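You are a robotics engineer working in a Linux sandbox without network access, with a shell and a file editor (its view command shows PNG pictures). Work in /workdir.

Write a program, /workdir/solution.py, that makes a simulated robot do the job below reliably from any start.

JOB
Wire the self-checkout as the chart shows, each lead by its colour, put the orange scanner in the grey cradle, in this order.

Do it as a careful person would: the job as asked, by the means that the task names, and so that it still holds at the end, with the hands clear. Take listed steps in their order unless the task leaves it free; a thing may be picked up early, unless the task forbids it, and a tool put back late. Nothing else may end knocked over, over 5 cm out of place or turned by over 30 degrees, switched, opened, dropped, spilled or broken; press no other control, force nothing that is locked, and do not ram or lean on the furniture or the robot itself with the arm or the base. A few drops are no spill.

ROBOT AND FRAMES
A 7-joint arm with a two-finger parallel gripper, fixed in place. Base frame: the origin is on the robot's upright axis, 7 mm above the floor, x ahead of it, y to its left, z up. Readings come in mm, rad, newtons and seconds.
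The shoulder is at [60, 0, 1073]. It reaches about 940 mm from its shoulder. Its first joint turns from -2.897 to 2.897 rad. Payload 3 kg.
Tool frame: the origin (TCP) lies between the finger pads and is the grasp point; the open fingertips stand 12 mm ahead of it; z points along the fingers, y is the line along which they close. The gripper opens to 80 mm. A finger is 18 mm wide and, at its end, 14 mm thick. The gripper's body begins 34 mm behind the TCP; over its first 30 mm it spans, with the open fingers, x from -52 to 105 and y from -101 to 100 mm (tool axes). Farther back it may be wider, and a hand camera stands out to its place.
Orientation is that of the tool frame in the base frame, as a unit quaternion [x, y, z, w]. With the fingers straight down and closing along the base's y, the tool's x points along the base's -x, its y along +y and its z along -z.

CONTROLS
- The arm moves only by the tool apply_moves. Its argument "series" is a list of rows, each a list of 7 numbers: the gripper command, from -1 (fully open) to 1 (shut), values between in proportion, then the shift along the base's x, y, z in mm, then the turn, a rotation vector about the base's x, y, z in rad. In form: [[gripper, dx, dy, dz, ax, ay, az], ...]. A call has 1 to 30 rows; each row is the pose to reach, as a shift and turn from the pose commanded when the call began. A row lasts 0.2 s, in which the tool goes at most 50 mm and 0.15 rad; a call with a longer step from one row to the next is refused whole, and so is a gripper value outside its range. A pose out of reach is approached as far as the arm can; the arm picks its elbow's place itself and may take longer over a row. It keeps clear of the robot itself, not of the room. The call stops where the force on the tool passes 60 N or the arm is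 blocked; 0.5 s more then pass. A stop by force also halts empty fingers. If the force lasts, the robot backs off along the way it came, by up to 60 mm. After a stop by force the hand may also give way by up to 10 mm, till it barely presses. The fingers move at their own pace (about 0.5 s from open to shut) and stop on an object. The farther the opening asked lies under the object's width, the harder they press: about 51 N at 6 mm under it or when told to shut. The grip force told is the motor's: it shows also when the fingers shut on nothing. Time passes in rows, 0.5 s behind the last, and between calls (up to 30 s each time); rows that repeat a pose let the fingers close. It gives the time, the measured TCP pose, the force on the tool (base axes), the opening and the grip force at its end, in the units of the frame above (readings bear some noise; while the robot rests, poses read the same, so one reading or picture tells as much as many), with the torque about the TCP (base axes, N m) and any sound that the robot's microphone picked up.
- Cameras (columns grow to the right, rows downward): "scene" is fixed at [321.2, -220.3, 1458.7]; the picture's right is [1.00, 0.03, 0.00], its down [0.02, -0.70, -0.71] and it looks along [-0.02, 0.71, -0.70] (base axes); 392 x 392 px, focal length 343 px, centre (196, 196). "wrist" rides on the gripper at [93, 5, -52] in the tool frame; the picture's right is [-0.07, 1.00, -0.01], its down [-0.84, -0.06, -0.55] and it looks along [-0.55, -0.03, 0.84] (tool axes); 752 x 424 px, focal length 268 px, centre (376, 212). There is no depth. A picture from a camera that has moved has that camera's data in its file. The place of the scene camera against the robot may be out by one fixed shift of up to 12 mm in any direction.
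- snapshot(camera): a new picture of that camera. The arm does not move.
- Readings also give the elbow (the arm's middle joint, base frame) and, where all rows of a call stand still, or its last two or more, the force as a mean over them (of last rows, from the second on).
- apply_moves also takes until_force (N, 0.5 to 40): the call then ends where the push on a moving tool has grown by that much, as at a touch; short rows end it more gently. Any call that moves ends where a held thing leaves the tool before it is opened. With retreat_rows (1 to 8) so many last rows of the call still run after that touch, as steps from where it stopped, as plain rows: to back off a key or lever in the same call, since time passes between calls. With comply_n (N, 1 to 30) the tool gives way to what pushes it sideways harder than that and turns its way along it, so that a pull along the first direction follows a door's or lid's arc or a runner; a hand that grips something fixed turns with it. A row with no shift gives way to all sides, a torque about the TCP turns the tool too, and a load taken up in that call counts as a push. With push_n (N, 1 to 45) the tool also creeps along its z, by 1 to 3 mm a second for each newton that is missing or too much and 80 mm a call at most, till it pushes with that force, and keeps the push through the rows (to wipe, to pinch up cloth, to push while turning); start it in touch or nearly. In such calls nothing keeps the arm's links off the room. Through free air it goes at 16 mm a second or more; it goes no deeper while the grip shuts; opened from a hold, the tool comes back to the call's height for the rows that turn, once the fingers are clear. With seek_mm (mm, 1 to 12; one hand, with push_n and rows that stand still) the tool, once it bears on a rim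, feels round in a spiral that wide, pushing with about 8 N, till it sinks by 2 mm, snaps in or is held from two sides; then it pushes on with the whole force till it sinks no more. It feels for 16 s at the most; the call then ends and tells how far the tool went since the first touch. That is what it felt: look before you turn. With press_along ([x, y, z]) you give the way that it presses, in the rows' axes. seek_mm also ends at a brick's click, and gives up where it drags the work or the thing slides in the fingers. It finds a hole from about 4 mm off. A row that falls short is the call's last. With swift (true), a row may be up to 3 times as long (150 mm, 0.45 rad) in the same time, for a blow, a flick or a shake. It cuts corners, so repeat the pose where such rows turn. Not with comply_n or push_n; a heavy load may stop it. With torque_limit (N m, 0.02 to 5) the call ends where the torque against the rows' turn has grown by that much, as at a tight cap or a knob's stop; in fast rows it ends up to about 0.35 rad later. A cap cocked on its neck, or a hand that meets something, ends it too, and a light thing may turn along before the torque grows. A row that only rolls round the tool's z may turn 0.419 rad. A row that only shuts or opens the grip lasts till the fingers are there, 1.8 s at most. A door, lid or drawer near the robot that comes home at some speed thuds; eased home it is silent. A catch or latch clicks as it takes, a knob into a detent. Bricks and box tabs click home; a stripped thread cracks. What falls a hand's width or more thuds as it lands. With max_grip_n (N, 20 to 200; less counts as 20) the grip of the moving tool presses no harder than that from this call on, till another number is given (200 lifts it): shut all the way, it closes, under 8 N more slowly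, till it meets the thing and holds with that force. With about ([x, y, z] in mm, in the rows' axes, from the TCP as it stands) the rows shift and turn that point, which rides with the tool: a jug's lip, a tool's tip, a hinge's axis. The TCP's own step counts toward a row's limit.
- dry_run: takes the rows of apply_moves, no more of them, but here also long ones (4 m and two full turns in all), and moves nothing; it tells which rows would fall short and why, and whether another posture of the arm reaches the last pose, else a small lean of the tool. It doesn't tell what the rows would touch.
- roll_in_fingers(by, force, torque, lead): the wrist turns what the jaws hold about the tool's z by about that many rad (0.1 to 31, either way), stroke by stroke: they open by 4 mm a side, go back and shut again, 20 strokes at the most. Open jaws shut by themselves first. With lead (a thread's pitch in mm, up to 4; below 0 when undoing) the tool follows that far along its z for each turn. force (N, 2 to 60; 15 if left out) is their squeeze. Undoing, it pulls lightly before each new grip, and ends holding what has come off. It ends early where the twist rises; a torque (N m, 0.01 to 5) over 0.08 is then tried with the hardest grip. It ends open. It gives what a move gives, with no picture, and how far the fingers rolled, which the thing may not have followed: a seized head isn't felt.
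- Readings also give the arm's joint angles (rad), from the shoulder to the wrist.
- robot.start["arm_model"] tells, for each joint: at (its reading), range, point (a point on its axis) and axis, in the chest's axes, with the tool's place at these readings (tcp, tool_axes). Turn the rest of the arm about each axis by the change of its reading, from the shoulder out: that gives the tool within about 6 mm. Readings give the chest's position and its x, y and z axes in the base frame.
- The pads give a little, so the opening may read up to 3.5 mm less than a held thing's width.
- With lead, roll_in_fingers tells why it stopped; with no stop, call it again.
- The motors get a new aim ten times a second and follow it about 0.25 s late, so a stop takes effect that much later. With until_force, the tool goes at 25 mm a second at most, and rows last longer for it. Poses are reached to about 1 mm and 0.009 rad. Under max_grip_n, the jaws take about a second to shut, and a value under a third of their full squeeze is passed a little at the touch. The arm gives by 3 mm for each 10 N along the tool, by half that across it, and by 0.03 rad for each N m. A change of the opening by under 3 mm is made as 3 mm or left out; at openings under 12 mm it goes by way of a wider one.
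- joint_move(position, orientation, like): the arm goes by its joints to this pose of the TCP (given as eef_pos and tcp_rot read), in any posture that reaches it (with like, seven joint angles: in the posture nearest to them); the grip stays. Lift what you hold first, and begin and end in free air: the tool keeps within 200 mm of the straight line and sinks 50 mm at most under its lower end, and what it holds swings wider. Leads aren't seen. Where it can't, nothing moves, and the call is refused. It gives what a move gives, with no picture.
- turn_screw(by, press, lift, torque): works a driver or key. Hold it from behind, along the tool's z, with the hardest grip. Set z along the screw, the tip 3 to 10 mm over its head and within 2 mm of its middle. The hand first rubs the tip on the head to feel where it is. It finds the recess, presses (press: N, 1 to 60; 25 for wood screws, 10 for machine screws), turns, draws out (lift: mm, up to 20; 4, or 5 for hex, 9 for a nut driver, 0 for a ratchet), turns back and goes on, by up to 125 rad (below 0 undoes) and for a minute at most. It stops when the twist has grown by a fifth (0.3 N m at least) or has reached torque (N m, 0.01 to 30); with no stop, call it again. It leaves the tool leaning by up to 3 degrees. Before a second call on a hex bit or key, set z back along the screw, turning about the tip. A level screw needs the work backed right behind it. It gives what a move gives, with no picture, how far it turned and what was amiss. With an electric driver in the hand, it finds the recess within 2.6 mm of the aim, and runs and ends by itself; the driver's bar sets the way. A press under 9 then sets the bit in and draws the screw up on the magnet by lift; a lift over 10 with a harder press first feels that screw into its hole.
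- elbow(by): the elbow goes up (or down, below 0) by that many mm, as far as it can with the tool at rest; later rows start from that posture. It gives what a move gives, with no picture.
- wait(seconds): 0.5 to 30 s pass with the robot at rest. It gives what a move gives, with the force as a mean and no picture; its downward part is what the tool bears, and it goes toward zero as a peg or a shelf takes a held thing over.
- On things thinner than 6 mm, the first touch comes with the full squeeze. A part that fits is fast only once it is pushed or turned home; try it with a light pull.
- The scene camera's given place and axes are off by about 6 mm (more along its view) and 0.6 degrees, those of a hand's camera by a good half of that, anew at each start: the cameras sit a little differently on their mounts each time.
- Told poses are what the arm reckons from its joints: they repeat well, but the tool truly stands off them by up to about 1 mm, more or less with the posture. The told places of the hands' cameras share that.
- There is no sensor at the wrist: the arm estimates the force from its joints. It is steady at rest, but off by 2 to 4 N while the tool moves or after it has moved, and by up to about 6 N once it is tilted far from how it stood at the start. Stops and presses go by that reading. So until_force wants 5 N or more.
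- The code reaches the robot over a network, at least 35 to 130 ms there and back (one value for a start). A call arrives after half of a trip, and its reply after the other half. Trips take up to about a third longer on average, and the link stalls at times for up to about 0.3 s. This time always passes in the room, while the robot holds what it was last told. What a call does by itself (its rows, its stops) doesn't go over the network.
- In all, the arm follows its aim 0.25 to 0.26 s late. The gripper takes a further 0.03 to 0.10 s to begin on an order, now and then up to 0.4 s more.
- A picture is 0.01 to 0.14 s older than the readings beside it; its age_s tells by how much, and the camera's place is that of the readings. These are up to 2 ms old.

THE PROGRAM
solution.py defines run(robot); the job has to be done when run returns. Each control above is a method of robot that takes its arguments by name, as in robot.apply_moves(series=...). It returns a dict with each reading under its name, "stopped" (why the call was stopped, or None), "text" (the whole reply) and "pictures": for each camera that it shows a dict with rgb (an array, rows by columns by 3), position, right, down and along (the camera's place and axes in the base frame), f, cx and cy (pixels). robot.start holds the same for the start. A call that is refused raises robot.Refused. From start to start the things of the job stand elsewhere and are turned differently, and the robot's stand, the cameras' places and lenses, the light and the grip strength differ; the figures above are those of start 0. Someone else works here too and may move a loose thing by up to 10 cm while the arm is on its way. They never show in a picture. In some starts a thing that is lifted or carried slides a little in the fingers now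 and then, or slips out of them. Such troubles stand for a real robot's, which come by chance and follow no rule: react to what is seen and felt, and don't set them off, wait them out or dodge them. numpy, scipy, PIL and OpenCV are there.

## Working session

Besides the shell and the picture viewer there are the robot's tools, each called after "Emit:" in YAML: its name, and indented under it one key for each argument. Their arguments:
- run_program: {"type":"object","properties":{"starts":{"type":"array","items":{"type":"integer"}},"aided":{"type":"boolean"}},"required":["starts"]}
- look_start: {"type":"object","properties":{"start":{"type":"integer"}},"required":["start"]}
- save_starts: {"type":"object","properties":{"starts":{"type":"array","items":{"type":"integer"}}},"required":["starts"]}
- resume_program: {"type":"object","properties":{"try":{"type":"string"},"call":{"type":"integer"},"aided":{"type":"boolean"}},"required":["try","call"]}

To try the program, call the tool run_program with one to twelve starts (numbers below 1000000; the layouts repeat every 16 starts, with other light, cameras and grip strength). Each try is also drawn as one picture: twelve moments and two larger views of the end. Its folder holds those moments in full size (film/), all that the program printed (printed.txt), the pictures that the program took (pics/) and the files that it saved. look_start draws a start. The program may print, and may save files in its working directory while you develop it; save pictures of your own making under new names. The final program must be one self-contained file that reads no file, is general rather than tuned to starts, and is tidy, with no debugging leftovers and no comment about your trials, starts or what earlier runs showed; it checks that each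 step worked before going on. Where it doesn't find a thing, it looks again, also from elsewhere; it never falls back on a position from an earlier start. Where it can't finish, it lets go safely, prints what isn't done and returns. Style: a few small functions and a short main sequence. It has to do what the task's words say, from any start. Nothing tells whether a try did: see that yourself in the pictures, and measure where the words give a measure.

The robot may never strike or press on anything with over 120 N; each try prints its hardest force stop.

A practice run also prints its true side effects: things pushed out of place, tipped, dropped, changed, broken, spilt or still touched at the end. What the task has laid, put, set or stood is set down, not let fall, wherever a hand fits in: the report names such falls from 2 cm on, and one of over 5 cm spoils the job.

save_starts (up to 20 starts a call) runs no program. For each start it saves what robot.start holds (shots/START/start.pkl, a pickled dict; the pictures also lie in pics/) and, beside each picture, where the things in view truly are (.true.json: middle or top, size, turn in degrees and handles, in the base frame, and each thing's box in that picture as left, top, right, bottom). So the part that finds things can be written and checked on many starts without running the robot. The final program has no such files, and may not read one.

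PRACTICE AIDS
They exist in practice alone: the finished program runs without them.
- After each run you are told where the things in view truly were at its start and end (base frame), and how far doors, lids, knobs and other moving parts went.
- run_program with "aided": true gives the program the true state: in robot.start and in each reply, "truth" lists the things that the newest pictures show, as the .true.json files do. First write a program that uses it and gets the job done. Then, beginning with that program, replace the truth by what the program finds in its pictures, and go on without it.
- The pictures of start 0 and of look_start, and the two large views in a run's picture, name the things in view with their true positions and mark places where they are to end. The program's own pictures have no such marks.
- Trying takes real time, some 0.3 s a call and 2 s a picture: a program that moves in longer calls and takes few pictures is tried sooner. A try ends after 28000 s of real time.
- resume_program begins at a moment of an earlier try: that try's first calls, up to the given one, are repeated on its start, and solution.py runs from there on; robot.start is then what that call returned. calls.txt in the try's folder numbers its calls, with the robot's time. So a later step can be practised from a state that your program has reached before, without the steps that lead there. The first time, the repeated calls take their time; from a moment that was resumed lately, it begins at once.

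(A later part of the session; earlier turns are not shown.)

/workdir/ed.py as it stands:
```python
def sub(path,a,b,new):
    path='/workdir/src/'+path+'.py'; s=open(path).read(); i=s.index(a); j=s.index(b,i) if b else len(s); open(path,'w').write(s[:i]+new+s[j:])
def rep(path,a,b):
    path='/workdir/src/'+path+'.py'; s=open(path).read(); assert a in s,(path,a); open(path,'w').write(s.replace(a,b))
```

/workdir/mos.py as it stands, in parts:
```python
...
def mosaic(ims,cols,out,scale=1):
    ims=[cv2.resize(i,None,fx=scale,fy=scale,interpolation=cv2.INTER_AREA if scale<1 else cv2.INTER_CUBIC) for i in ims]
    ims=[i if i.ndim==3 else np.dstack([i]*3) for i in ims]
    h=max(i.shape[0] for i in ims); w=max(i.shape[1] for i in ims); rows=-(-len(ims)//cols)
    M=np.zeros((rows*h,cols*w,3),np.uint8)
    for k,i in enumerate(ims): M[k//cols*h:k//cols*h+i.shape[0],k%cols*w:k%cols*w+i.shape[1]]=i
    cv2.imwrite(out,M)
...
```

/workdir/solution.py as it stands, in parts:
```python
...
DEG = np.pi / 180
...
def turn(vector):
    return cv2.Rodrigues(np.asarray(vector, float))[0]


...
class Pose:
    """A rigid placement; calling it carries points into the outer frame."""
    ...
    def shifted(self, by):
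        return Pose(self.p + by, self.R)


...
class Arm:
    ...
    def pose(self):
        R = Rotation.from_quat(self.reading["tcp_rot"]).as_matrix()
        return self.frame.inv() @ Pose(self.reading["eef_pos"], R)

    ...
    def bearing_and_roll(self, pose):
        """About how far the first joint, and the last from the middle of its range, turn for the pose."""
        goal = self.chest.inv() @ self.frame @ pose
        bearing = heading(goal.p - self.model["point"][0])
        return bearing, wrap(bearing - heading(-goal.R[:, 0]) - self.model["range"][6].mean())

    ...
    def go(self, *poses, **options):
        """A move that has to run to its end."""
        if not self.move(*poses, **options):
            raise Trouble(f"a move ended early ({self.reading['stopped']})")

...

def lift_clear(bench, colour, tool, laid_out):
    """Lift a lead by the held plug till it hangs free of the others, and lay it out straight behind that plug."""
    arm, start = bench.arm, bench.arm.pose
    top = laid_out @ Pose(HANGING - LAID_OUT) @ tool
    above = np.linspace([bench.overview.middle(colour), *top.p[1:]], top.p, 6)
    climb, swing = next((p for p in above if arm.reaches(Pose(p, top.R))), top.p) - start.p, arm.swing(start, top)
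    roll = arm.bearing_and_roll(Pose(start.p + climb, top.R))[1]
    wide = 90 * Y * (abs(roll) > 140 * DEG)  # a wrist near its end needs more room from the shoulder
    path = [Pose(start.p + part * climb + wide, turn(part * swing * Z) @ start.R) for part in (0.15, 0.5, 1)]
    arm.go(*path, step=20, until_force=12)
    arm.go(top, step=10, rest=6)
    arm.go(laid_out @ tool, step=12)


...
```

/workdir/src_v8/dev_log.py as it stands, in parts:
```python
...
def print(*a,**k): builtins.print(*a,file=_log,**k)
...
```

Emit:
resume_program:
  try: "104_start2031"
  call: 408

```text
start 2031: the program ran to its end; ended at 786 s after 0 calls; force stops 0; side effects: sc green lead a is still touched; picture: runs/106_start2031/film.png
truly, at the start (base frame, mm): red lead middle [441.0, 289.0, 752.0]; red plug middle [284.0, 354.0, 756.0], turned 53.0 degrees; red plug middle [349.0, 382.0, 756.0], turned 75.0 degrees; yellow lead middle [206.0, 643.0, 752.0]; yellow plug middle [244.0, 465.0, 756.0], turned -170.0 degrees; yellow plug middle [308.0, 579.0, 756.0], turned -173.0 degrees; green lead middle [68.0, 603.0, 752.0]; green plug middle [89.0, 491.0, 756.0], turned -88.0 degrees; green plug middle [182.0, 480.0, 756.0], turned -156.0 degrees; blue lead middle [620.0, 288.0, 752.0]; blue plug middle [462.0, 385.0, 757.0], turned 61.0 degrees; blue plug middle [566.0, 374.0, 757.0], turned 85.0 degrees; orange scanner middle [407.0, 536.0, 763.0], turned 45.0 degrees; grey cradle top [326.0, 726.0, 796.0], turned -41.0 degrees
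truly, at the end (base frame, mm): red lead middle [207.0, 600.0, 772.0]; red plug middle [363.0, 585.0, 780.0], turned 139.0 degrees; red plug middle [163.0, 759.0, 779.0], turned -41.0 degrees; yellow lead middle [239.0, 502.0, 761.0]; yellow plug middle [394.0, 560.0, 780.0], turned -41.0 degrees; yellow plug middle [273.0, 664.0, 779.0], turned -40.0 degrees; green lead middle [61.0, 676.0, 959.0]; green plug middle [143.0, 573.0, 1128.0], turned -126.0 degrees; green plug middle [119.0, 632.0, 765.0], turned 5.0 degrees; blue lead middle [509.0, 308.0, 766.0]; blue plug middle [486.0, 483.0, 780.0], turned 140.0 degrees; blue plug middle [686.0, 309.0, 780.0], turned 138.0 degrees; orange scanner middle [593.0, 164.0, 763.0], turned 49.0 degrees; grey cradle top [326.0, 726.0, 796.0], turned -41.0 degrees
t: 785.6
eef_pos: [141.4, 574.2, 1137.2]
tcp_rot: [0.309, 0.947, -0.029, 0.08]
force: [0.8, -1.9, 0.3]
ft_torque: [0.2, 0.15, 0.08]
grip_width: 17.0
grip_force: 43.9
joint angles: [2.11, 0.147, -0.679, 1.738, -0.054, 1.374, 2.077]
elbow: [48.1, 121.0, 1376.0]
joints allow a turn about the tool's z of: [0.0, -5.76]
chest position: [0.0, 0.0, 1072.9]
chest axes: [[1.0, 0.0, 0.0], [0.0, 1.0, 0.0], [0.0, 0.0, 1.0]]
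[[-2.86234, 2.86234], [-1.72788, 1.72788], [-2.86234, 2.86234], [0.10472, 3.03687], [-2.86234, 2.86234], [-0.57596, 3.12414], [-3.64774, 2.07694]]
```

```bash
cd /workdir && cp /tmp/solution_104.py solution.py && cmp solution.py runs/104_start2035/solution.py && echo restored
```

```text
restored
```

```bash
cd /workdir && python3 - <<'E'
from ed import *
rep('g_act','''    roll = arm.bearing_and_roll(Pose(start.p + climb, top.R))[1]
    wide = 90 * Y * (abs(roll) > 140 * DEG)  # a wrist near its end needs more room from the shoulder
    path = [Pose(start.p + part * climb + wide, turn(part * swing * Z) @ start.R) for part in (0.15, 0.5, 1)]
''','''    path = [Pose(start.p + part * climb, turn(part * swing * Z) @ start.R) for part in (0.15, 0.5, 1)]
    if abs(arm.bearing_and_roll(Pose(path[-1].p, top.R))[1]) > 140 * DEG:
        path = [farther_out(arm, pose) for pose in path]
''')
rep('g_act','''def lift_clear(''','''def farther_out(arm, pose):
    """The pose shifted away from the shoulder, within reach, which eases a wrist that is near its end."""
    return next(filter(arm.reaches, (pose.shifted(by * Y) for by in (90, 60, 30))), pose)


def lift_clear(''')
rep('b_arm','''({self.reading['stopped']})")''','''({self.reading['stopped'] or 'out of reach'})")''')
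E
./fin; diff /tmp/solution_104.py solution.py
```

```text
once ['__matmul__', '__call__', '_colour']
undefined set()
unused pulls_aside {'_colour'}
1483 lines
243c243
<             raise Trouble(f"a move ended early ({self.reading['stopped']})")
---
>             raise Trouble(f"a move ended early ({self.reading['stopped'] or 'out of reach'})")
1121a1122,1126
> def farther_out(arm, pose):
>     """The pose shifted away from the shoulder, within reach, which eases a wrist that is near its end."""
>     return next(filter(arm.reaches, (pose.shifted(by * Y) for by in (90, 60, 30))), pose)
> 
> 
1128,1130c1133,1135
<     roll = arm.bearing_and_roll(Pose(start.p + climb, top.R))[1]
<     wide = 90 * Y * (abs(roll) > 140 * DEG)  # a wrist near its end needs more room from the shoulder
<     path = [Pose(start.p + part * climb + wide, turn(part * swing * Z) @ start.R) for part in (0.15, 0.5, 1)]
---
>     path = [Pose(start.p + part * climb, turn(part * swing * Z) @ start.R) for part in (0.15, 0.5, 1)]
>     if abs(arm.bearing_and_roll(Pose(path[-1].p, top.R))[1]) > 140 * DEG:
>         path = [farther_out(arm, pose) for pose in path]
```

Emit:
run_program:
  starts: [2031]

```text
start 2031: the program ran to its end; ended at 981 s after 471 calls; force stops 0; side effects: none; picture: runs/107_start2031/film.png
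truly, at the start (base frame, mm): red lead middle [441.0, 289.0, 752.0]; red plug middle [284.0, 354.0, 756.0], turned 53.0 degrees; red plug middle [349.0, 382.0, 756.0], turned 75.0 degrees; yellow lead middle [206.0, 643.0, 752.0]; yellow plug middle [244.0, 465.0, 756.0], turned -170.0 degrees; yellow plug middle [308.0, 579.0, 756.0], turned -173.0 degrees; green lead middle [68.0, 603.0, 752.0]; green plug middle [89.0, 491.0, 756.0], turned -88.0 degrees; green plug middle [182.0, 480.0, 756.0], turned -156.0 degrees; blue lead middle [620.0, 288.0, 752.0]; blue plug middle [462.0, 385.0, 757.0], turned 61.0 degrees; blue plug middle [566.0, 374.0, 757.0], turned 85.0 degrees; orange scanner middle [407.0, 536.0, 763.0], turned 45.0 degrees; grey cradle top [326.0, 726.0, 796.0], turned -41.0 degrees
truly, at the end (base frame, mm): red lead middle [208.0, 601.0, 774.0]; red plug middle [363.0, 585.0, 780.0], turned 139.0 degrees; red plug middle [163.0, 759.0, 779.0], turned -41.0 degrees; yellow lead middle [239.0, 502.0, 761.0]; yellow plug middle [394.0, 560.0, 779.0], turned -40.0 degrees; yellow plug middle [273.0, 664.0, 779.0], turned -40.0 degrees; green lead middle [421.0, 346.0, 762.0]; green plug middle [575.0, 402.0, 779.0], turned -40.0 degrees; green plug middle [455.0, 507.0, 780.0], turned -41.0 degrees; blue lead middle [500.0, 288.0, 761.0]; blue plug middle [686.0, 310.0, 780.0], turned 138.0 degrees; blue plug middle [486.0, 482.0, 779.0], turned 140.0 degrees; orange scanner middle [326.0, 726.0, 809.0], turned -41.0 degrees; grey cradle top [326.0, 726.0, 796.0], turned -41.0 degrees
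Trying again: a move ended early (stopped in row 2: the held thing left the tool; the commanded pose is now the measured one)
Trying again: the fingers did not shut squarely on the blue thing
Plugged in: yellow at reader, yellow at port 2, red at printer, red at port 1, blue at router, blue at port 5, green at card terminal, green at port 4
```

Emit:
run_program:
  starts: [2036,2037,2038,2039,2040,2041,2042,2043,2044,2045,2047,2051]

```text
start 2036: the program ran to its end; ended at 819 s after 418 calls; force stops 0; side effects: none; picture: runs/108_start2036/film.png
truly, at the start (base frame, mm): red lead middle [539.0, 71.0, 742.0]; red plug middle [409.0, 157.0, 746.0], turned 62.0 degrees; red plug middle [482.0, 215.0, 746.0], turned 37.0 degrees; yellow lead middle [236.0, 594.0, 742.0]; yellow plug middle [330.0, 465.0, 746.0], turned -128.0 degrees; yellow plug middle [342.0, 503.0, 746.0], turned -157.0 degrees; green lead middle [90.0, 557.0, 742.0]; green plug middle [166.0, 417.0, 746.0], turned -146.0 degrees; green plug middle [224.0, 489.0, 746.0], turned -111.0 degrees; blue lead middle [723.0, 205.0, 763.0]; blue plug middle [559.0, 220.0, 747.0], turned 74.0 degrees; blue plug middle [614.0, 264.0, 747.0], turned 108.0 degrees; orange scanner middle [358.0, 396.0, 753.0], turned 111.0 degrees; grey cradle top [419.0, 657.0, 786.0], turned -50.0 degrees
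truly, at the end (base frame, mm): red lead middle [298.0, 561.0, 756.0]; red plug middle [433.0, 512.0, 770.0], turned -50.0 degrees; red plug middle [263.0, 716.0, 770.0], turned -50.0 degrees; yellow lead middle [336.0, 558.0, 752.0]; yellow plug middle [459.0, 482.0, 770.0], turned -52.0 degrees; yellow plug middle [357.0, 604.0, 770.0], turned -48.0 degrees; green lead middle [432.0, 303.0, 751.0]; green plug middle [613.0, 298.0, 770.0], turned -52.0 degrees; green plug middle [510.0, 421.0, 770.0], turned -51.0 degrees; blue lead middle [521.0, 274.0, 772.0]; blue plug middle [537.0, 391.0, 770.0], turned 130.0 degrees; blue plug middle [706.0, 188.0, 770.0], turned -53.0 degrees; orange scanner middle [420.0, 657.0, 799.0], turned 130.0 degrees; grey cradle top [419.0, 657.0, 786.0], turned -50.0 degrees; wiring chart middle [731.0, 585.0, 881.0], turned -53.0 degrees
Trying again: the carrying was stopped in row 26: the force on the tool changed by as much as was asked; the commanded pose now lies on the row's line, as far along as the tool got
Plugged in: yellow at port 2, yellow at reader, red at printer, red at port 1, blue at router, blue at port 5, green at card terminal, green at port 4

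start 2037: the program ran to its end; ended at 901 s after 447 calls; force stops 0; side effects: none; picture: runs/108_start2037/film.png
truly, at the start (base frame, mm): red lead middle [570.0, 180.0, 742.0]; red plug middle [469.0, 290.0, 745.0], turned 25.0 degrees; red plug middle [495.0, 313.0, 745.0], turned 42.0 degrees; yellow lead middle [254.0, 651.0, 742.0]; yellow plug middle [347.0, 516.0, 745.0], turned -133.0 degrees; yellow plug middle [384.0, 586.0, 745.0], turned -127.0 degrees; green lead middle [222.0, 575.0, 742.0]; green plug middle [260.0, 423.0, 745.0], turned -170.0 degrees; green plug middle [320.0, 463.0, 745.0], turned -158.0 degrees; blue lead middle [613.0, 312.0, 742.0]; blue plug middle [492.0, 427.0, 746.0], turned 41.0 degrees; blue plug middle [541.0, 428.0, 746.0], turned 45.0 degrees; orange scanner middle [402.0, 344.0, 752.0], turned 148.0 degrees; grey cradle top [470.0, 699.0, 785.0], turned -45.0 degrees
truly, at the end (base frame, mm): red lead middle [305.0, 559.0, 751.0]; red plug middle [310.0, 745.0, 769.0], turned -45.0 degrees; red plug middle [496.0, 556.0, 769.0], turned -46.0 degrees; yellow lead middle [357.0, 490.0, 750.0]; yellow plug middle [524.0, 528.0, 769.0], turned -46.0 degrees; yellow plug middle [412.0, 642.0, 769.0], turned -45.0 degrees; green lead middle [540.0, 305.0, 750.0]; green plug middle [693.0, 356.0, 770.0], turned -45.0 degrees; green plug middle [580.0, 471.0, 770.0], turned -45.0 degrees; blue lead middle [702.0, 278.0, 751.0]; blue plug middle [796.0, 255.0, 769.0], turned -45.0 degrees; blue plug middle [610.0, 443.0, 769.0], turned -45.0 degrees; orange scanner middle [472.0, 698.0, 798.0], turned -46.0 degrees; grey cradle top [470.0, 699.0, 785.0], turned -45.0 degrees
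Plugged in: yellow at reader, yellow at port 2, red at printer, red at port 1, blue at port 5, blue at router, green at card terminal, green at port 4

start 2038: the program ran to its end; ended at 751 s after 381 calls; force stops 0; side effects: none; picture: runs/108_start2038/film.png
truly, at the start (base frame, mm): red lead middle [456.0, -209.0, 750.0]; red plug middle [443.0, -57.0, 752.0], turned -5.0 degrees; red plug middle [498.0, -62.0, 752.0], turned -6.0 degrees; yellow lead middle [466.0, 295.0, 749.0]; yellow plug middle [505.0, 133.0, 752.0], turned -132.0 degrees; yellow plug middle [553.0, 193.0, 752.0], turned -175.0 degrees; green lead middle [414.0, 137.0, 750.0]; green plug middle [403.0, -30.0, 752.0], turned 164.0 degrees; green plug middle [400.0, 13.0, 752.0], turned 172.0 degrees; blue lead middle [474.0, -291.0, 751.0]; blue plug middle [545.0, -179.0, 755.0], turned -17.0 degrees; blue plug middle [570.0, -162.0, 753.0], turned -26.0 degrees; orange scanner middle [585.0, -31.0, 759.0], turned -163.0 degrees; grey cradle top [691.0, 207.0, 792.0], turned -91.0 degrees
truly, at the end (base frame, mm): red lead middle [539.0, 213.0, 763.0]; red plug middle [608.0, 88.0, 776.0], turned -91.0 degrees; red plug middle [611.0, 353.0, 775.0], turned -92.0 degrees; yellow lead middle [464.0, 140.0, 757.0]; yellow plug middle [608.0, 48.0, 776.0], turned -91.0 degrees; yellow plug middle [610.0, 207.0, 775.0], turned -91.0 degrees; green lead middle [462.0, -124.0, 757.0]; green plug middle [605.0, -192.0, 776.0], turned -91.0 degrees; green plug middle [607.0, -32.0, 776.0], turned -91.0 degrees; blue lead middle [473.0, -192.0, 756.0]; blue plug middle [608.0, -72.0, 776.0], turned -90.0 degrees; blue plug middle [605.0, -337.0, 776.0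], turned -91.0 degrees; orange scanner middle [692.0, 207.0, 805.0], turned -90.0 degrees; grey cradle top [691.0, 207.0, 792.0], turned -91.0 degrees
Plugged in: yellow at reader, yellow at port 2, red at printer, red at port 1, blue at port 5, blue at router, green at card terminal, green at port 4

start 2039: the program ran to its end; ended at 766 s after 392 calls; force stops 0; side effects: none; picture: runs/108_start2039/film.png
truly, at the start (base frame, mm): red lead middle [531.0, 265.0, 736.0]; red plug middle [379.0, 273.0, 739.0], turned 77.0 degrees; red plug middle [391.0, 326.0, 739.0], turned 77.0 degrees; yellow lead middle [321.0, 468.0, 736.0]; yellow plug middle [437.0, 404.0, 739.0], turned -106.0 degrees; yellow plug middle [477.0, 419.0, 739.0], turned -111.0 degrees; green lead middle [161.0, 599.0, 736.0]; green plug middle [282.0, 483.0, 739.0], turned -157.0 degrees; green plug middle [284.0, 581.0, 739.0], turned -136.0 degrees; blue lead middle [610.0, 249.0, 737.0]; blue plug middle [477.0, 368.0, 740.0], turned 46.0 degrees; blue plug middle [603.0, 393.0, 740.0], turned 29.0 degrees; orange scanner middle [326.0, 627.0, 746.0], turned 30.0 degrees; grey cradle top [406.0, 705.0, 779.0], turned -46.0 degrees
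truly, at the end (base frame, mm): red lead middle [294.0, 598.0, 751.0]; red plug middle [429.0, 561.0, 763.0], turned -46.0 degrees; red plug middle [246.0, 753.0, 763.0], turned -46.0 degrees; yellow lead middle [306.0, 506.0, 744.0]; yellow plug middle [347.0, 648.0, 763.0], turned -45.0 degrees; yellow plug middle [457.0, 533.0, 763.0], turned -47.0 degrees; green lead middle [479.0, 303.0, 744.0]; green plug middle [623.0, 360.0, 763.0], turned -46.0 degrees; green plug middle [512.0, 475.0, 763.0], turned -46.0 degrees; blue lead middle [535.0, 256.0, 744.0]; blue plug middle [542.0, 447.0, 763.0], turned -46.0 degrees; blue plug middle [725.0, 256.0, 763.0], turned -47.0 degrees; orange scanner middle [407.0, 705.0, 792.0], turned 134.0 degrees; grey cradle top [406.0, 705.0, 779.0], turned -46.0 degrees
Trying again: the orange thing is no longer where it was seen
Plugged in: yellow at port 2, yellow at reader, red at printer, red at port 1, blue at router, blue at port 5, green at card terminal, green at port 4

start 2040: the program ran to its end; ended at 794 s after 399 calls; force stops 0; side effects: none; picture: runs/108_start2040/film.png
truly, at the start (base frame, mm): red lead middle [571.0, 251.0, 744.0]; red plug middle [434.0, 309.0, 747.0], turned 74.0 degrees; red plug middle [456.0, 351.0, 747.0], turned 62.0 degrees; yellow lead middle [150.0, 714.0, 744.0]; yellow plug middle [308.0, 642.0, 747.0], turned -78.0 degrees; yellow plug middle [270.0, 729.0, 747.0], turned -140.0 degrees; green lead middle [98.0, 707.0, 745.0]; green plug middle [154.0, 584.0, 747.0], turned -111.0 degrees; green plug middle [210.0, 592.0, 748.0], turned -166.0 degrees; blue lead middle [624.0, 368.0, 744.0]; blue plug middle [460.0, 401.0, 748.0], turned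 91.0 degrees; blue plug middle [539.0, 478.0, 748.0], turned 89.0 degrees; orange scanner middle [420.0, 519.0, 754.0], turned 125.0 degrees; grey cradle top [404.0, 787.0, 787.0], turned -46.0 degrees
truly, at the end (base frame, mm): red lead middle [241.0, 645.0, 753.0]; red plug middle [245.0, 835.0, 771.0], turned -46.0 degrees; red plug middle [429.0, 644.0, 772.0], turned -46.0 degrees; yellow lead middle [309.0, 576.0, 753.0]; yellow plug middle [346.0, 730.0, 771.0], turned -45.0 degrees; yellow plug middle [457.0, 615.0, 771.0], turned -47.0 degrees; green lead middle [517.0, 458.0, 753.0]; green plug middle [512.0, 557.0, 772.0], turned -46.0 degrees; green plug middle [623.0, 442.0, 771.0], turned -46.0 degrees; blue lead middle [525.0, 353.0, 752.0]; blue plug middle [542.0, 530.0, 771.0], turned -46.0 degrees; blue plug middle [725.0, 339.0, 771.0], turned -46.0 degrees; orange scanner middle [404.0, 787.0, 800.0], turned 133.0 degrees; grey cradle top [404.0, 787.0, 787.0], turned -46.0 degrees
Trying again: a move ended early (stopped in row 3: the held thing left the tool; the commanded pose is now the measured one)
Trying again: a move ended early (stopped in row 3: the held thing left the tool; the commanded pose is now the measured one)
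Plugged in: yellow at reader, yellow at port 2, red at printer, red at port 1, blue at port 5, blue at router, green at card terminal, green at port 4

start 2041: the program ran to its end; ended at 839 s after 424 calls; force stops 0; side effects: none; picture: runs/108_start2041/film.png
truly, at the start (base frame, mm): red lead middle [376.0, 205.0, 745.0]; red plug middle [246.0, 282.0, 748.0], turned 34.0 degrees; red plug middle [290.0, 336.0, 748.0], turned 47.0 degrees; yellow lead middle [111.0, 583.0, 746.0]; yellow plug middle [203.0, 423.0, 748.0], turned -143.0 degrees; yellow plug middle [233.0, 564.0, 748.0], turned -171.0 degrees; green lead middle [146.0, 508.0, 745.0]; green plug middle [272.0, 449.0, 748.0], turned -143.0 degrees; green plug middle [279.0, 482.0, 748.0], turned -130.0 degrees; blue lead middle [392.0, 270.0, 745.0]; blue plug middle [251.0, 336.0, 749.0], turned 55.0 degrees; blue plug middle [283.0, 381.0, 749.0], turned 55.0 degrees; orange scanner middle [325.0, 522.0, 755.0], turned -130.0 degrees; grey cradle top [305.0, 691.0, 788.0], turned -43.0 degrees
truly, at the end (base frame, mm): red lead middle [146.0, 544.0, 754.0]; red plug middle [144.0, 731.0, 772.0], turned -42.0 degrees; red plug middle [336.0, 549.0, 773.0], turned -44.0 degrees; yellow lead middle [217.0, 477.0, 753.0]; yellow plug middle [249.0, 631.0, 772.0], turned -43.0 degrees; yellow plug middle [365.0, 522.0, 772.0], turned -45.0 degrees; green lead middle [479.0, 345.0, 753.0]; green plug middle [424.0, 467.0, 773.0], turned -43.0 degrees; green plug middle [540.0, 356.0, 772.0], turned -43.0 degrees; blue lead middle [552.0, 278.0, 754.0]; blue plug middle [647.0, 258.0, 772.0], turned -43.0 degrees; blue plug middle [454.0, 440.0, 772.0], turned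 -42.0 degrees; orange scanner middle [307.0, 691.0, 801.0], turned -44.0 degrees; grey cradle top [305.0, 691.0, 788.0], turned -43.0 degrees
Plugged in: yellow at reader, yellow at port 2, red at printer, red at port 1, blue at port 5, blue at router, green at card terminal, green at port 4

start 2042: the program ran to its end; ended at 845 s after 418 calls; force stops 0; side effects: none; picture: runs/108_start2042/film.png
truly, at the start (base frame, mm): red lead middle [477.0, 299.0, 745.0]; red plug middle [342.0, 372.0, 748.0], turned 61.0 degrees; red plug middle [366.0, 388.0, 748.0], turned 77.0 degrees; yellow lead middle [194.0, 737.0, 745.0]; yellow plug middle [260.0, 626.0, 748.0], turned -111.0 degrees; yellow plug middle [316.0, 628.0, 748.0], turned -150.0 degrees; green lead middle [13.0, 611.0, 743.0]; green plug middle [167.0, 527.0, 748.0], turned -116.0 degrees; green plug middle [138.0, 598.0, 748.0], turned -115.0 degrees; blue lead middle [598.0, 338.0, 745.0]; blue plug middle [522.0, 434.0, 749.0], turned 35.0 degrees; blue plug middle [524.0, 494.0, 749.0], turned 53.0 degrees; orange scanner middle [370.0, 525.0, 755.0], turned 148.0 degrees; grey cradle top [350.0, 782.0, 788.0], turned -44.0 degrees
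truly, at the end (base frame, mm): red lead middle [225.0, 665.0, 755.0]; red plug middle [380.0, 640.0, 773.0], turned -43.0 degrees; red plug middle [188.0, 823.0, 773.0], turned -44.0 degrees; yellow lead middle [258.0, 572.0, 754.0]; yellow plug middle [293.0, 723.0, 772.0], turned -42.0 degrees; yellow plug middle [409.0, 613.0, 772.0], turned -45.0 degrees; green lead middle [430.0, 392.0, 754.0]; green plug middle [583.0, 447.0, 773.0], turned -44.0 degrees; green plug middle [467.0, 557.0, 773.0], turned -43.0 degrees; blue lead middle [597.0, 367.0, 755.0]; blue plug middle [690.0, 348.0, 773.0], turned 137.0 degrees; blue plug middle [498.0, 531.0, 773.0], turned 137.0 degrees; orange scanner middle [349.0, 782.0, 801.0], turned -44.0 degrees; grey cradle top [350.0, 782.0, 788.0], turned -44.0 degrees
Plugged in: yellow at reader, yellow at port 2, red at printer, red at port 1, blue at port 5, blue at router, green at card terminal, green at port 4

start 2043: the program ran to its end; ended at 813 s after 404 calls; force stops 0; side effects: none; picture: runs/108_start2043/film.png
truly, at the start (base frame, mm): red lead middle [365.0, 124.0, 751.0]; red plug middle [302.0, 274.0, 756.0], turned -9.0 degrees; red plug middle [371.0, 260.0, 756.0], turned 33.0 degrees; yellow lead middle [124.0, 558.0, 752.0]; yellow plug middle [195.0, 465.0, 756.0], turned -80.0 degrees; yellow plug middle [281.0, 505.0, 756.0], turned -86.0 degrees; green lead middle [31.0, 535.0, 752.0]; green plug middle [35.0, 404.0, 756.0], turned -141.0 degrees; green plug middle [171.0, 415.0, 756.0], turned -134.0 degrees; blue lead middle [451.0, 354.0, 752.0]; blue plug middle [316.0, 427.0, 757.0], turned 81.0 degrees; blue plug middle [351.0, 443.0, 757.0], turned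 87.0 degrees; orange scanner middle [217.0, 330.0, 763.0], turned -62.0 degrees; grey cradle top [252.0, 684.0, 796.0], turned -42.0 degrees
truly, at the end (base frame, mm): red lead middle [98.0, 531.0, 762.0]; red plug middle [89.0, 719.0, 780.0], turned -41.0 degrees; red plug middle [286.0, 543.0, 780.0], turned -42.0 degrees; yellow lead middle [148.0, 475.0, 760.0]; yellow plug middle [316.0, 516.0, 779.0], turned -42.0 degrees; yellow plug middle [197.0, 623.0, 780.0], turned -41.0 degrees; green lead middle [404.0, 360.0, 763.0]; green plug middle [375.0, 463.0, 780.0], turned -42.0 degrees; green plug middle [494.0, 356.0, 780.0], turned -42.0 degrees; blue lead middle [431.0, 262.0, 761.0]; blue plug middle [603.0, 260.0, 780.0], turned -42.0 degrees; blue plug middle [407.0, 437.0, 780.0], turned -40.0 degrees; orange scanner middle [254.0, 685.0, 809.0], turned -42.0 degrees; grey cradle top [252.0, 684.0, 796.0], turned -42.0 degrees
Plugged in: yellow at port 2, yellow at reader, red at printer, red at port 1, blue at port 5, blue at router, green at card terminal, green at port 4

start 2044: the program ran to its end; ended at 772 s after 374 calls; force stops 0; side effects: none; picture: runs/108_start2044/film.png
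truly, at the start (base frame, mm): red lead middle [556.0, 191.0, 740.0]; red plug middle [433.0, 230.0, 743.0], turned 50.0 degrees; red plug middle [422.0, 297.0, 743.0], turned 56.0 degrees; yellow lead middle [245.0, 682.0, 740.0]; yellow plug middle [275.0, 526.0, 743.0], turned -142.0 degrees; yellow plug middle [366.0, 586.0, 743.0], turned -172.0 degrees; green lead middle [97.0, 558.0, 740.0]; green plug middle [195.0, 426.0, 743.0], turned -142.0 degrees; green plug middle [231.0, 510.0, 743.0], turned -150.0 degrees; blue lead middle [629.0, 274.0, 740.0]; blue plug middle [518.0, 370.0, 744.0], turned 18.0 degrees; blue plug middle [571.0, 428.0, 744.0], turned 32.0 degrees; orange scanner middle [335.0, 384.0, 750.0], turned 85.0 degrees; grey cradle top [370.0, 732.0, 783.0], turned -43.0 degrees
truly, at the end (base frame, mm): red lead middle [263.0, 621.0, 753.0]; red plug middle [402.0, 590.0, 767.0], turned -43.0 degrees; red plug middle [209.0, 773.0, 767.0], turned -44.0 degrees; yellow lead middle [275.0, 510.0, 748.0]; yellow plug middle [430.0, 563.0, 767.0], turned -43.0 degrees; yellow plug middle [314.0, 673.0, 767.0], turned -43.0 degrees; green lead middle [461.0, 336.0, 747.0]; green plug middle [605.0, 398.0, 767.0], turned -43.0 degrees; green plug middle [488.0, 508.0, 766.0], turned -43.0 degrees; blue lead middle [521.0, 291.0, 748.0]; blue plug middle [519.0, 482.0, 767.0], turned -43.0 degrees; blue plug middle [711.0, 300.0, 767.0], turned -46.0 degrees; orange scanner middle [373.0, 732.0, 796.0], turned 137.0 degrees; grey cradle top [370.0, 732.0, 783.0], turned -43.0 degrees
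Plugged in: yellow at reader, yellow at port 2, red at printer, red at port 1, blue at router, blue at port 5, green at card terminal, green at port 4

start 2045: the program ran to its end; ended at 1082 s after 547 calls; force stops 0; side effects: none; picture: runs/108_start2045/film.png
truly, at the start (base frame, mm): red lead middle [494.0, 312.0, 741.0]; red plug middle [345.0, 346.0, 744.0], turned 67.0 degrees; red plug middle [367.0, 396.0, 744.0], turned 67.0 degrees; yellow lead middle [158.0, 689.0, 740.0]; yellow plug middle [284.0, 596.0, 744.0], turned -132.0 degrees; yellow plug middle [290.0, 634.0, 744.0], turned -130.0 degrees; green lead middle [149.0, 581.0, 740.0]; green plug middle [260.0, 450.0, 744.0], turned -103.0 degrees; green plug middle [243.0, 537.0, 744.0], turned -142.0 degrees; blue lead middle [570.0, 318.0, 743.0]; blue plug middle [473.0, 394.0, 745.0], turned 23.0 degrees; blue plug middle [494.0, 472.0, 745.0], turned 8.0 degrees; orange scanner middle [426.0, 494.0, 751.0], turned 112.0 degrees; grey cradle top [428.0, 752.0, 784.0], turned -49.0 degrees
truly, at the end (base frame, mm): red lead middle [293.0, 678.0, 750.0]; red plug middle [444.0, 608.0, 768.0], turned -49.0 degrees; red plug middle [270.0, 808.0, 768.0], turned -50.0 degrees; yellow lead middle [316.0, 552.0, 749.0]; yellow plug middle [366.0, 699.0, 768.0], turned -49.0 degrees; yellow plug middle [470.0, 578.0, 768.0], turned -50.0 degrees; green lead middle [523.0, 448.0, 751.0]; green plug middle [523.0, 517.0, 767.0], turned -49.0 degrees; green plug middle [627.0, 395.0, 768.0], turned -49.0 degrees; blue lead middle [538.0, 295.0, 751.0]; blue plug middle [724.0, 288.0, 767.0], turned 130.0 degrees; blue plug middle [551.0, 488.0, 768.0], turned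 131.0 degrees; orange scanner middle [428.0, 750.0, 797.0], turned 131.0 degrees; wiring chart middle [644.0, 778.0, 867.0], turned -52.0 degrees
Trying again: the red thing has slipped out or sits badly in the fingers
Trying again: the red thing has slipped out or sits badly in the fingers
Plugged in: yellow at reader, yellow at port 2, red at port 1, red at printer, blue at port 5, blue at router, green at card terminal, green at port 4

start 2047: the program ran to its end; ended at 1043 s after 540 calls; force stops 0; side effects: none; picture: runs/108_start2047/film.png
truly, at the start (base frame, mm): red lead middle [441.0, 289.0, 752.0]; red plug middle [285.0, 354.0, 756.0], turned 54.0 degrees; red plug middle [348.0, 382.0, 756.0], turned 75.0 degrees; yellow lead middle [205.0, 643.0, 752.0]; yellow plug middle [244.0, 465.0, 756.0], turned -168.0 degrees; yellow plug middle [309.0, 578.0, 756.0], turned -173.0 degrees; green lead middle [68.0, 603.0, 752.0]; green plug middle [89.0, 489.0, 756.0], turned -90.0 degrees; green plug middle [182.0, 480.0, 756.0], turned -155.0 degrees; blue lead middle [613.0, 291.0, 752.0]; blue plug middle [463.0, 385.0, 757.0], turned 61.0 degrees; blue plug middle [556.0, 402.0, 757.0], turned 71.0 degrees; orange scanner middle [408.0, 536.0, 763.0], turned 45.0 degrees; grey cradle top [326.0, 726.0, 796.0], turned -41.0 degrees
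truly, at the end (base frame, mm): red lead middle [206.0, 598.0, 776.0]; red plug middle [364.0, 586.0, 780.0], turned 139.0 degrees; red plug middle [163.0, 759.0, 780.0], turned -41.0 degrees; yellow lead middle [242.0, 499.0, 761.0]; yellow plug middle [394.0, 560.0, 779.0], turned -41.0 degrees; yellow plug middle [273.0, 664.0, 780.0], turned -40.0 degrees; green lead middle [421.0, 349.0, 761.0]; green plug middle [576.0, 403.0, 780.0], turned -40.0 degrees; green plug middle [454.0, 508.0, 780.0], turned -41.0 degrees; blue lead middle [489.0, 300.0, 761.0]; blue plug middle [486.0, 482.0, 779.0], turned -39.0 degrees; blue plug middle [686.0, 310.0, 780.0], turned -41.0 degrees; orange scanner middle [327.0, 726.0, 809.0], turned 139.0 degrees; grey cradle top [326.0, 726.0, 796.0], turned -41.0 degrees
Trying again: the fingers did not shut squarely on the blue thing
Trying again: the green thing has slipped out or sits badly in the fingers
Trying again: the fingers came down on something
Trying again: the fingers came down on something
Plugged in: yellow at port 2, yellow at reader, red at printer, red at port 1, blue at router, blue at port 5, green at card terminal, green at port 4

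start 2051: the program ran to its end; ended at 779 s after 388 calls; force stops 0; side effects: none; picture: runs/108_start2051/film.png
truly, at the start (base frame, mm): red lead middle [575.0, 148.0, 747.0]; red plug middle [463.0, 204.0, 748.0], turned 81.0 degrees; red plug middle [471.0, 279.0, 748.0], turned 32.0 degrees; yellow lead middle [398.0, 635.0, 744.0]; yellow plug middle [371.0, 495.0, 748.0], turned 144.0 degrees; yellow plug middle [464.0, 496.0, 748.0], turned -173.0 degrees; green lead middle [226.0, 479.0, 744.0]; green plug middle [322.0, 368.0, 748.0], turned -113.0 degrees; green plug middle [357.0, 405.0, 748.0], turned -116.0 degrees; blue lead middle [666.0, 154.0, 746.0]; blue plug middle [584.0, 263.0, 749.0], turned -34.0 degrees; blue plug middle [639.0, 301.0, 749.0], turned 54.0 degrees; orange scanner middle [511.0, 362.0, 755.0], turned 128.0 degrees; grey cradle top [533.0, 649.0, 788.0], turned -51.0 degrees
truly, at the end (base frame, mm): red lead middle [353.0, 530.0, 755.0]; red plug middle [379.0, 712.0, 772.0], turned -51.0 degrees; red plug middle [545.0, 505.0, 772.0], turned -52.0 degrees; yellow lead middle [411.0, 459.0, 753.0]; yellow plug middle [470.0, 598.0, 771.0], turned -51.0 degrees; yellow plug middle [569.0, 474.0, 772.0], turned -52.0 degrees; green lead middle [610.0, 332.0, 752.0]; green plug middle [619.0, 411.0, 771.0], turned -51.0 degrees; green plug middle [720.0, 286.0, 772.0], turned -51.0 degrees; blue lead middle [728.0, 231.0, 758.0]; blue plug middle [646.0, 381.0, 772.0], turned -51.0 degrees; blue plug middle [812.0, 174.0, 772.0], turned -51.0 degrees; orange scanner middle [536.0, 648.0, 801.0], turned 129.0 degrees; grey cradle top [533.0, 649.0, 788.0], turned -51.0 degrees
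Trying again: a move ended early (stopped in row 2: the held thing left the tool; the commanded pose is now the measured one)
Plugged in: yellow at reader, yellow at port 2, red at printer, red at port 1, blue at port 5, blue at router, green at card terminal, green at port 4
```

```bash
cd /workdir && cmp solution.py runs/108_start2051/solution.py && echo same_file; grep -c "DEV\|open(\|truth" solution.py; ls resume.txt 2>&1; cat > chk108.py <<'E'
import numpy as np, cv2, mos
D={
2031:([(363,585),(163,759),(394,560),(273,664),(575,402),(455,507),(686,310),(486,482)],(326,726,809),(326,726,796)),
2036:([(433,512),(263,716),(459,482),(357,604),(613,298),(510,421),(537,391),(706,188)],(420,657,799),(419,657,786)),
2037:([(310,745),(496,556),(524,528),(412,642),(693,356),(580,471),(796,255),(610,443)],(472,698,798),(470,699,785)),
2038:([(608,88),(611,353),(608,48),(610,207),(605,-192),(607,-32),(608,-72),(605,-337)],(692,207,805),(691,207,792)),
2039:([(429,561),(246,753),(347,648),(457,533),(623,360),(512,475),(542,447),(725,256)],(407,705,792),(406,705,779)),
2040:([(245,835),(429,644),(346,730),(457,615),(512,557),(623,442),(542,530),(725,339)],(404,787,800),(404,787,787)),
2041:([(144,731),(336,549),(249,631),(365,522),(424,467),(540,356),(647,258),(454,440)],(307,691,801),(305,691,788)),
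2042:([(380,640),(188,823),(293,723),(409,613),(583,447),(467,557),(690,348),(498,531)],(349,782,801),(350,782,788)),
2043:([(89,719),(286,543),(316,516),(197,623),(375,463),(494,356),(603,260),(407,437)],(254,685,809),(252,684,796)),
2044:([(402,590),(209,773),(430,563),(314,673),(605,398),(488,508),(519,482),(711,300)],(373,732,796),(370,732,783)),
2045:([(444,608),(270,808),(366,699),(470,578),(523,517),(627,395),(724,288),(551,488)],(428,750,797),(428,752,784)),
2047:([(364,586),(163,759),(394,560),(273,664),(576,403),(454,508),(486,482),(686,310)],(327,726,809),(326,726,796)),
2051:([(379,712),(545,505),(470,598),(569,474),(619,411),(720,286),(646,381),(812,174)],(536,648,801),(533,649,788))}
for k,(p,s,c) in D.items():
    p=np.array(p,float); m=p.mean(0); a,n=np.linalg.svd(p-m)[2]
    if a[1]>0:a=-a
    if n@m<0:n=-n
    t=(p-m)@a; o=np.argsort(t)
    print(k,''.join('RRYYGGBB'[i] for i in o),np.round(np.diff(t[o])),np.round(((p-m)@n)[o],1),np.subtract(s,c), round((np.array(c[:2])-m)@n,1))
mos.mosaic([cv2.imread(f'runs/{107 if k==2031 else 108}_start{k}/film.png')[618:982,640:1280] for k in D],3,'v/end108.png',1.0)
E
python3 chk108.py
```

```text
same_file
0
ls: cannot access 'resume.txt': No such file or directory
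2031 RYRYGBGB [145. 120.  40.  81.  40. 120. 144.] [ 0.5  0.2 -1.1  0.2 -0.2  1.  -1.6  1. ] [ 0  0 13] 81.7
2036 RYRYGBGB [146. 119.  40.  80.  40. 120. 144.] [ 0.2  0.2 -0.8 -0.1 -0.3  1.1 -0.4  0.1] [ 1  0 13] 81.7
2037 RYRYGBGB [145. 120.  40.  80.  41. 120. 144.] [ 0.3  0.3 -0.5 -0.3 -0.6  1.  -1.2  0.9] [ 2 -1 13] 81.7
2038 RYRYGBGB [146. 119.  40.  80.  40. 120. 145.] [ 0.   0.4 -0.5 -0.1 -0.4  1.  -0.9  0.5] [ 1  0 13] 81.4
2039 RYRYGBGB [146. 120.  40.  80.  41. 119. 146.] [ 0.5  0.3 -1.  -0.2 -0.9  1.3 -0.7  0.6] [ 1  0 13] 82.4
2040 RYRYGBGB [146. 120.  40.  80.  40. 120. 145.] [ 0.3 -0.1 -0.2 -0.2 -1.   1.8 -1.2  0.6] [ 0  0 13] 81.2
2041 RYRYGBGB [145. 120.  40.  81.  40. 120. 145.] [ 0.5 -0.4 -0.5 -0.3  0.1  1.  -1.3  0.7] [ 2  0 13] 81.7
2042 RYRYGBGB [145. 120.  40.  81.  40. 119. 146.] [ 0.4 -0.  -0.5 -0.1 -0.9  1.5 -1.   0.6] [-1  0 13] 82.0
2043 RYRYGBGB [144. 120.  40.  79.  41. 119. 145.] [-0.2  0.2 -0.1 -0.2 -0.4  1.5 -0.9  0.1] [ 2  1 13] 82.4
2044 RYRYGBGB [145. 121.  39.  80.  40. 120. 144.] [ 0.6 -0.1 -0.2 -0.7 -0.9  1.4 -0.7  0.6] [ 3  0 13] 81.2
2045 RYRYGBGB [145. 120.  40.  81.  40. 120. 144.] [-0.2  0.6 -0.3 -0.3 -0.4  1.7 -2.   0.9] [ 0 -2 13] 82.2
2047 RYRYGBGB [145. 120.  40.  79.  41. 120. 144.] [ 0.3 -0.1  0.  -0.2 -0.5  0.6 -0.6  0.5] [ 1  0 13] 81.5
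2051 RYRYGBGB [146. 119.  39.  80.  40. 120. 145.] [ 0.5 -0.   0.1 -0.6 -1.1  1.1 -0.8  0.7] [ 3 -1 13] 81.0
```

View /workdir/v/end108.png

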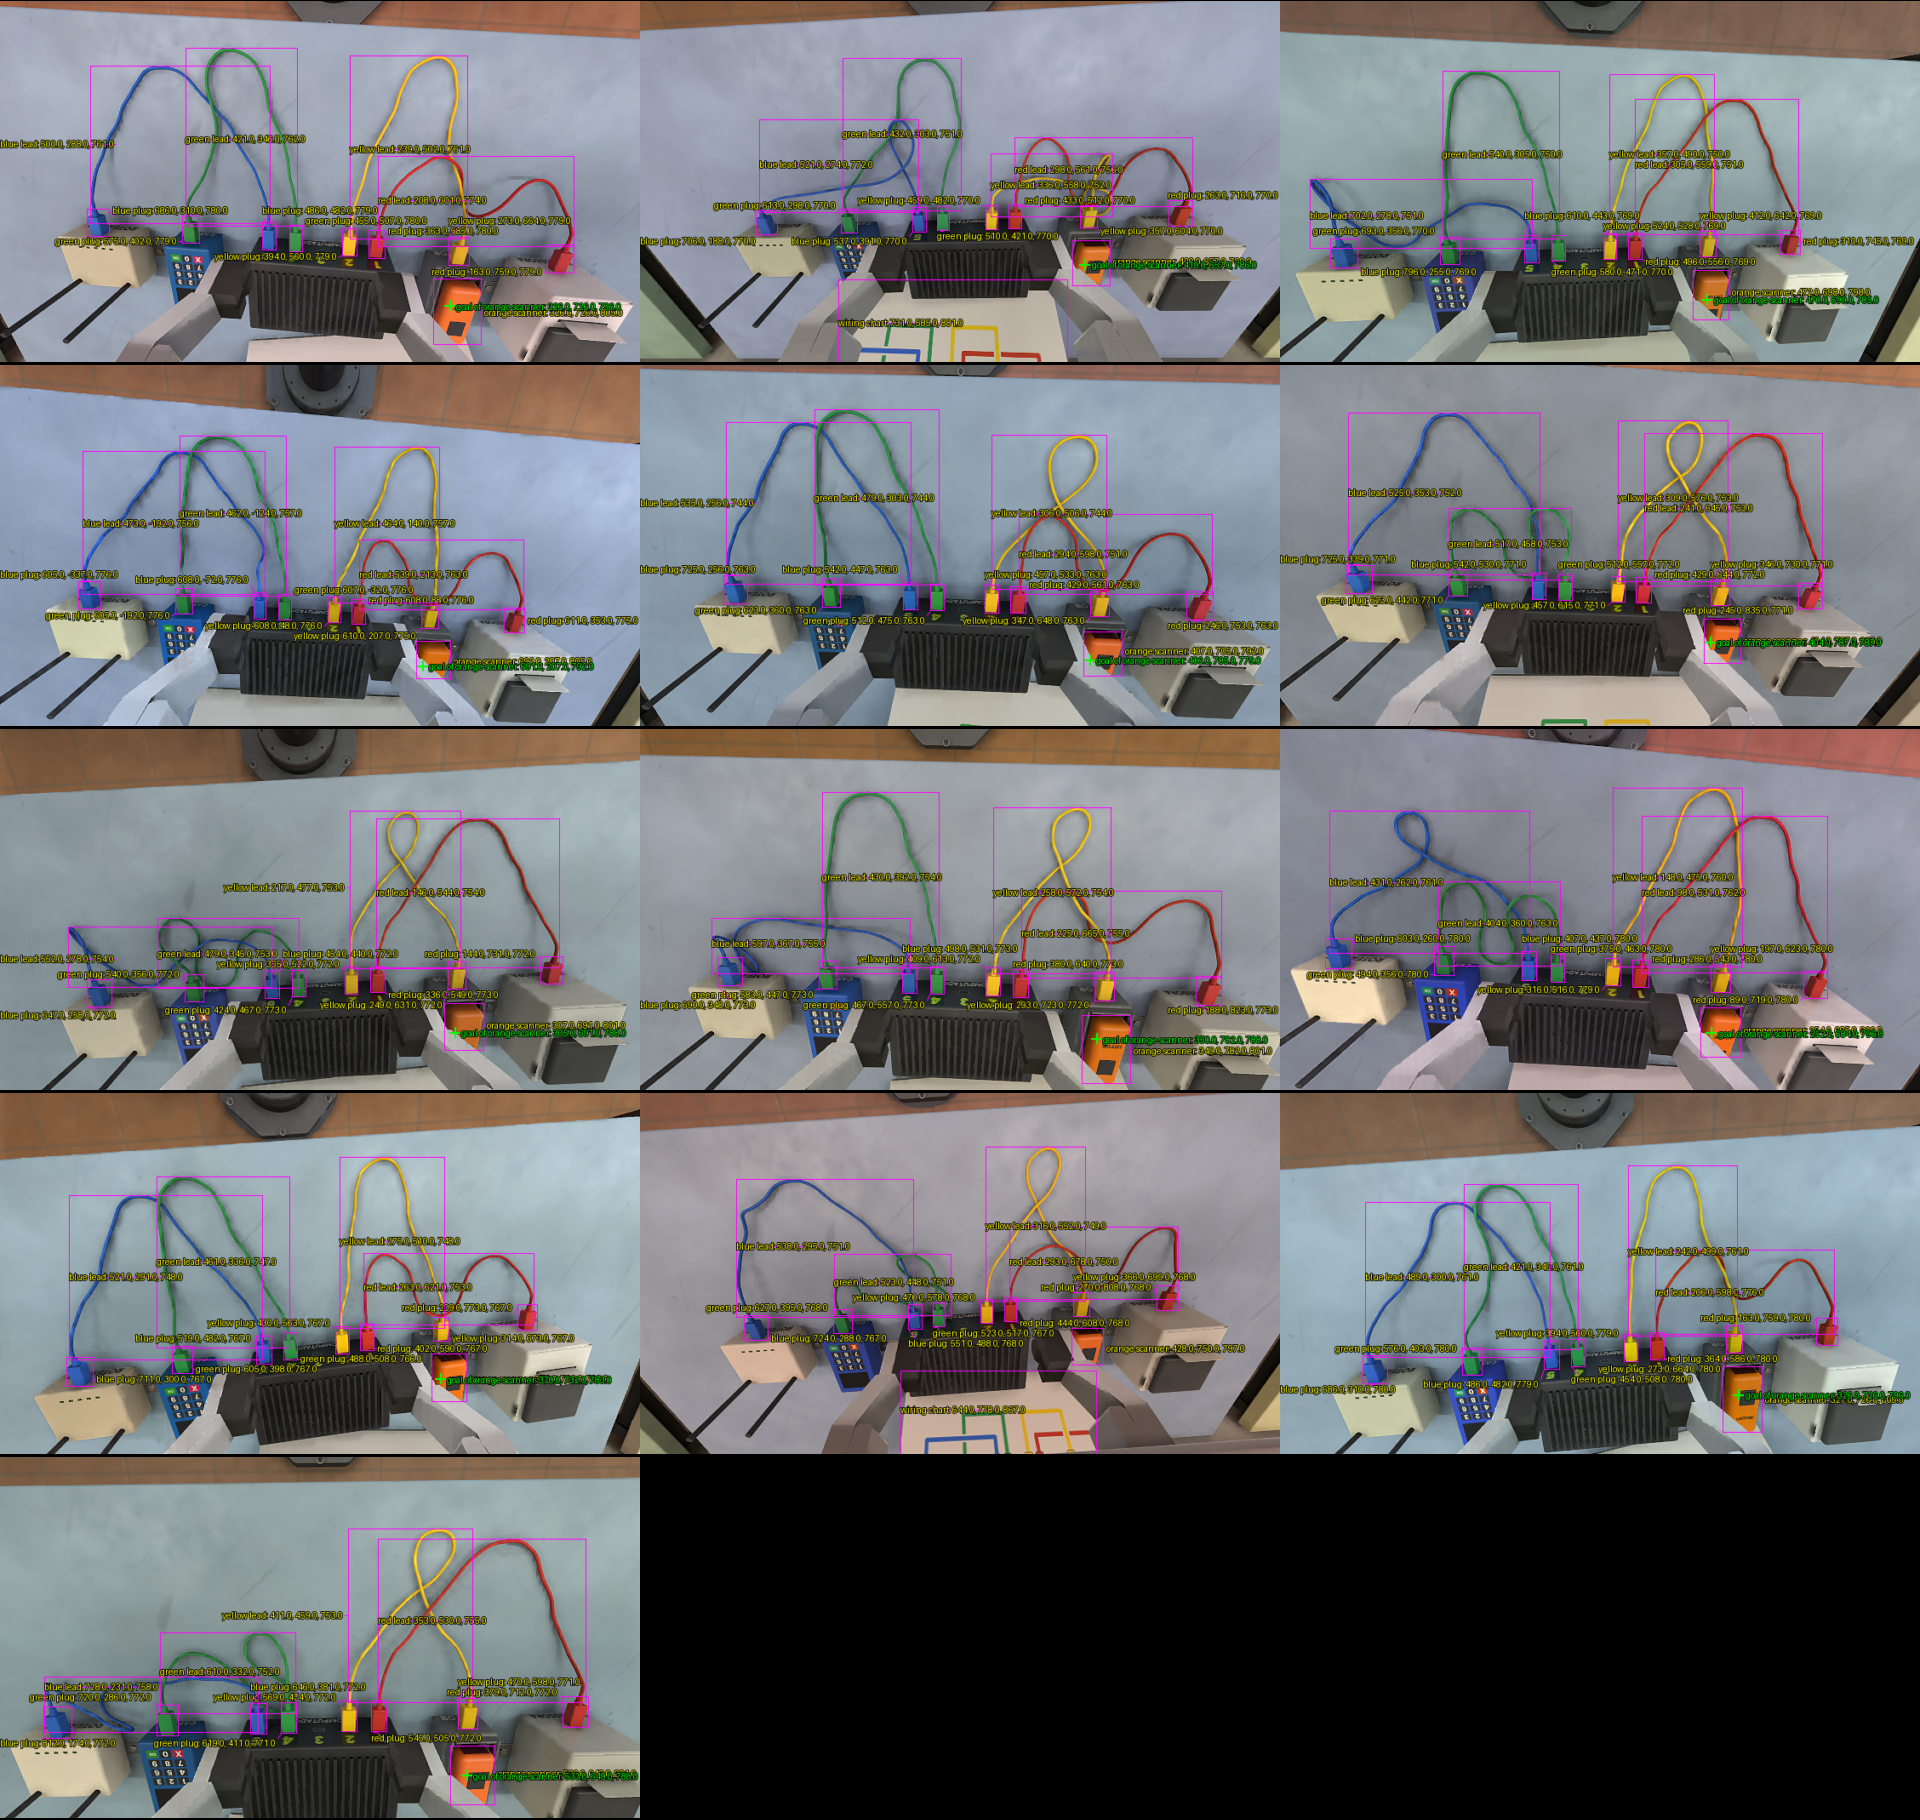

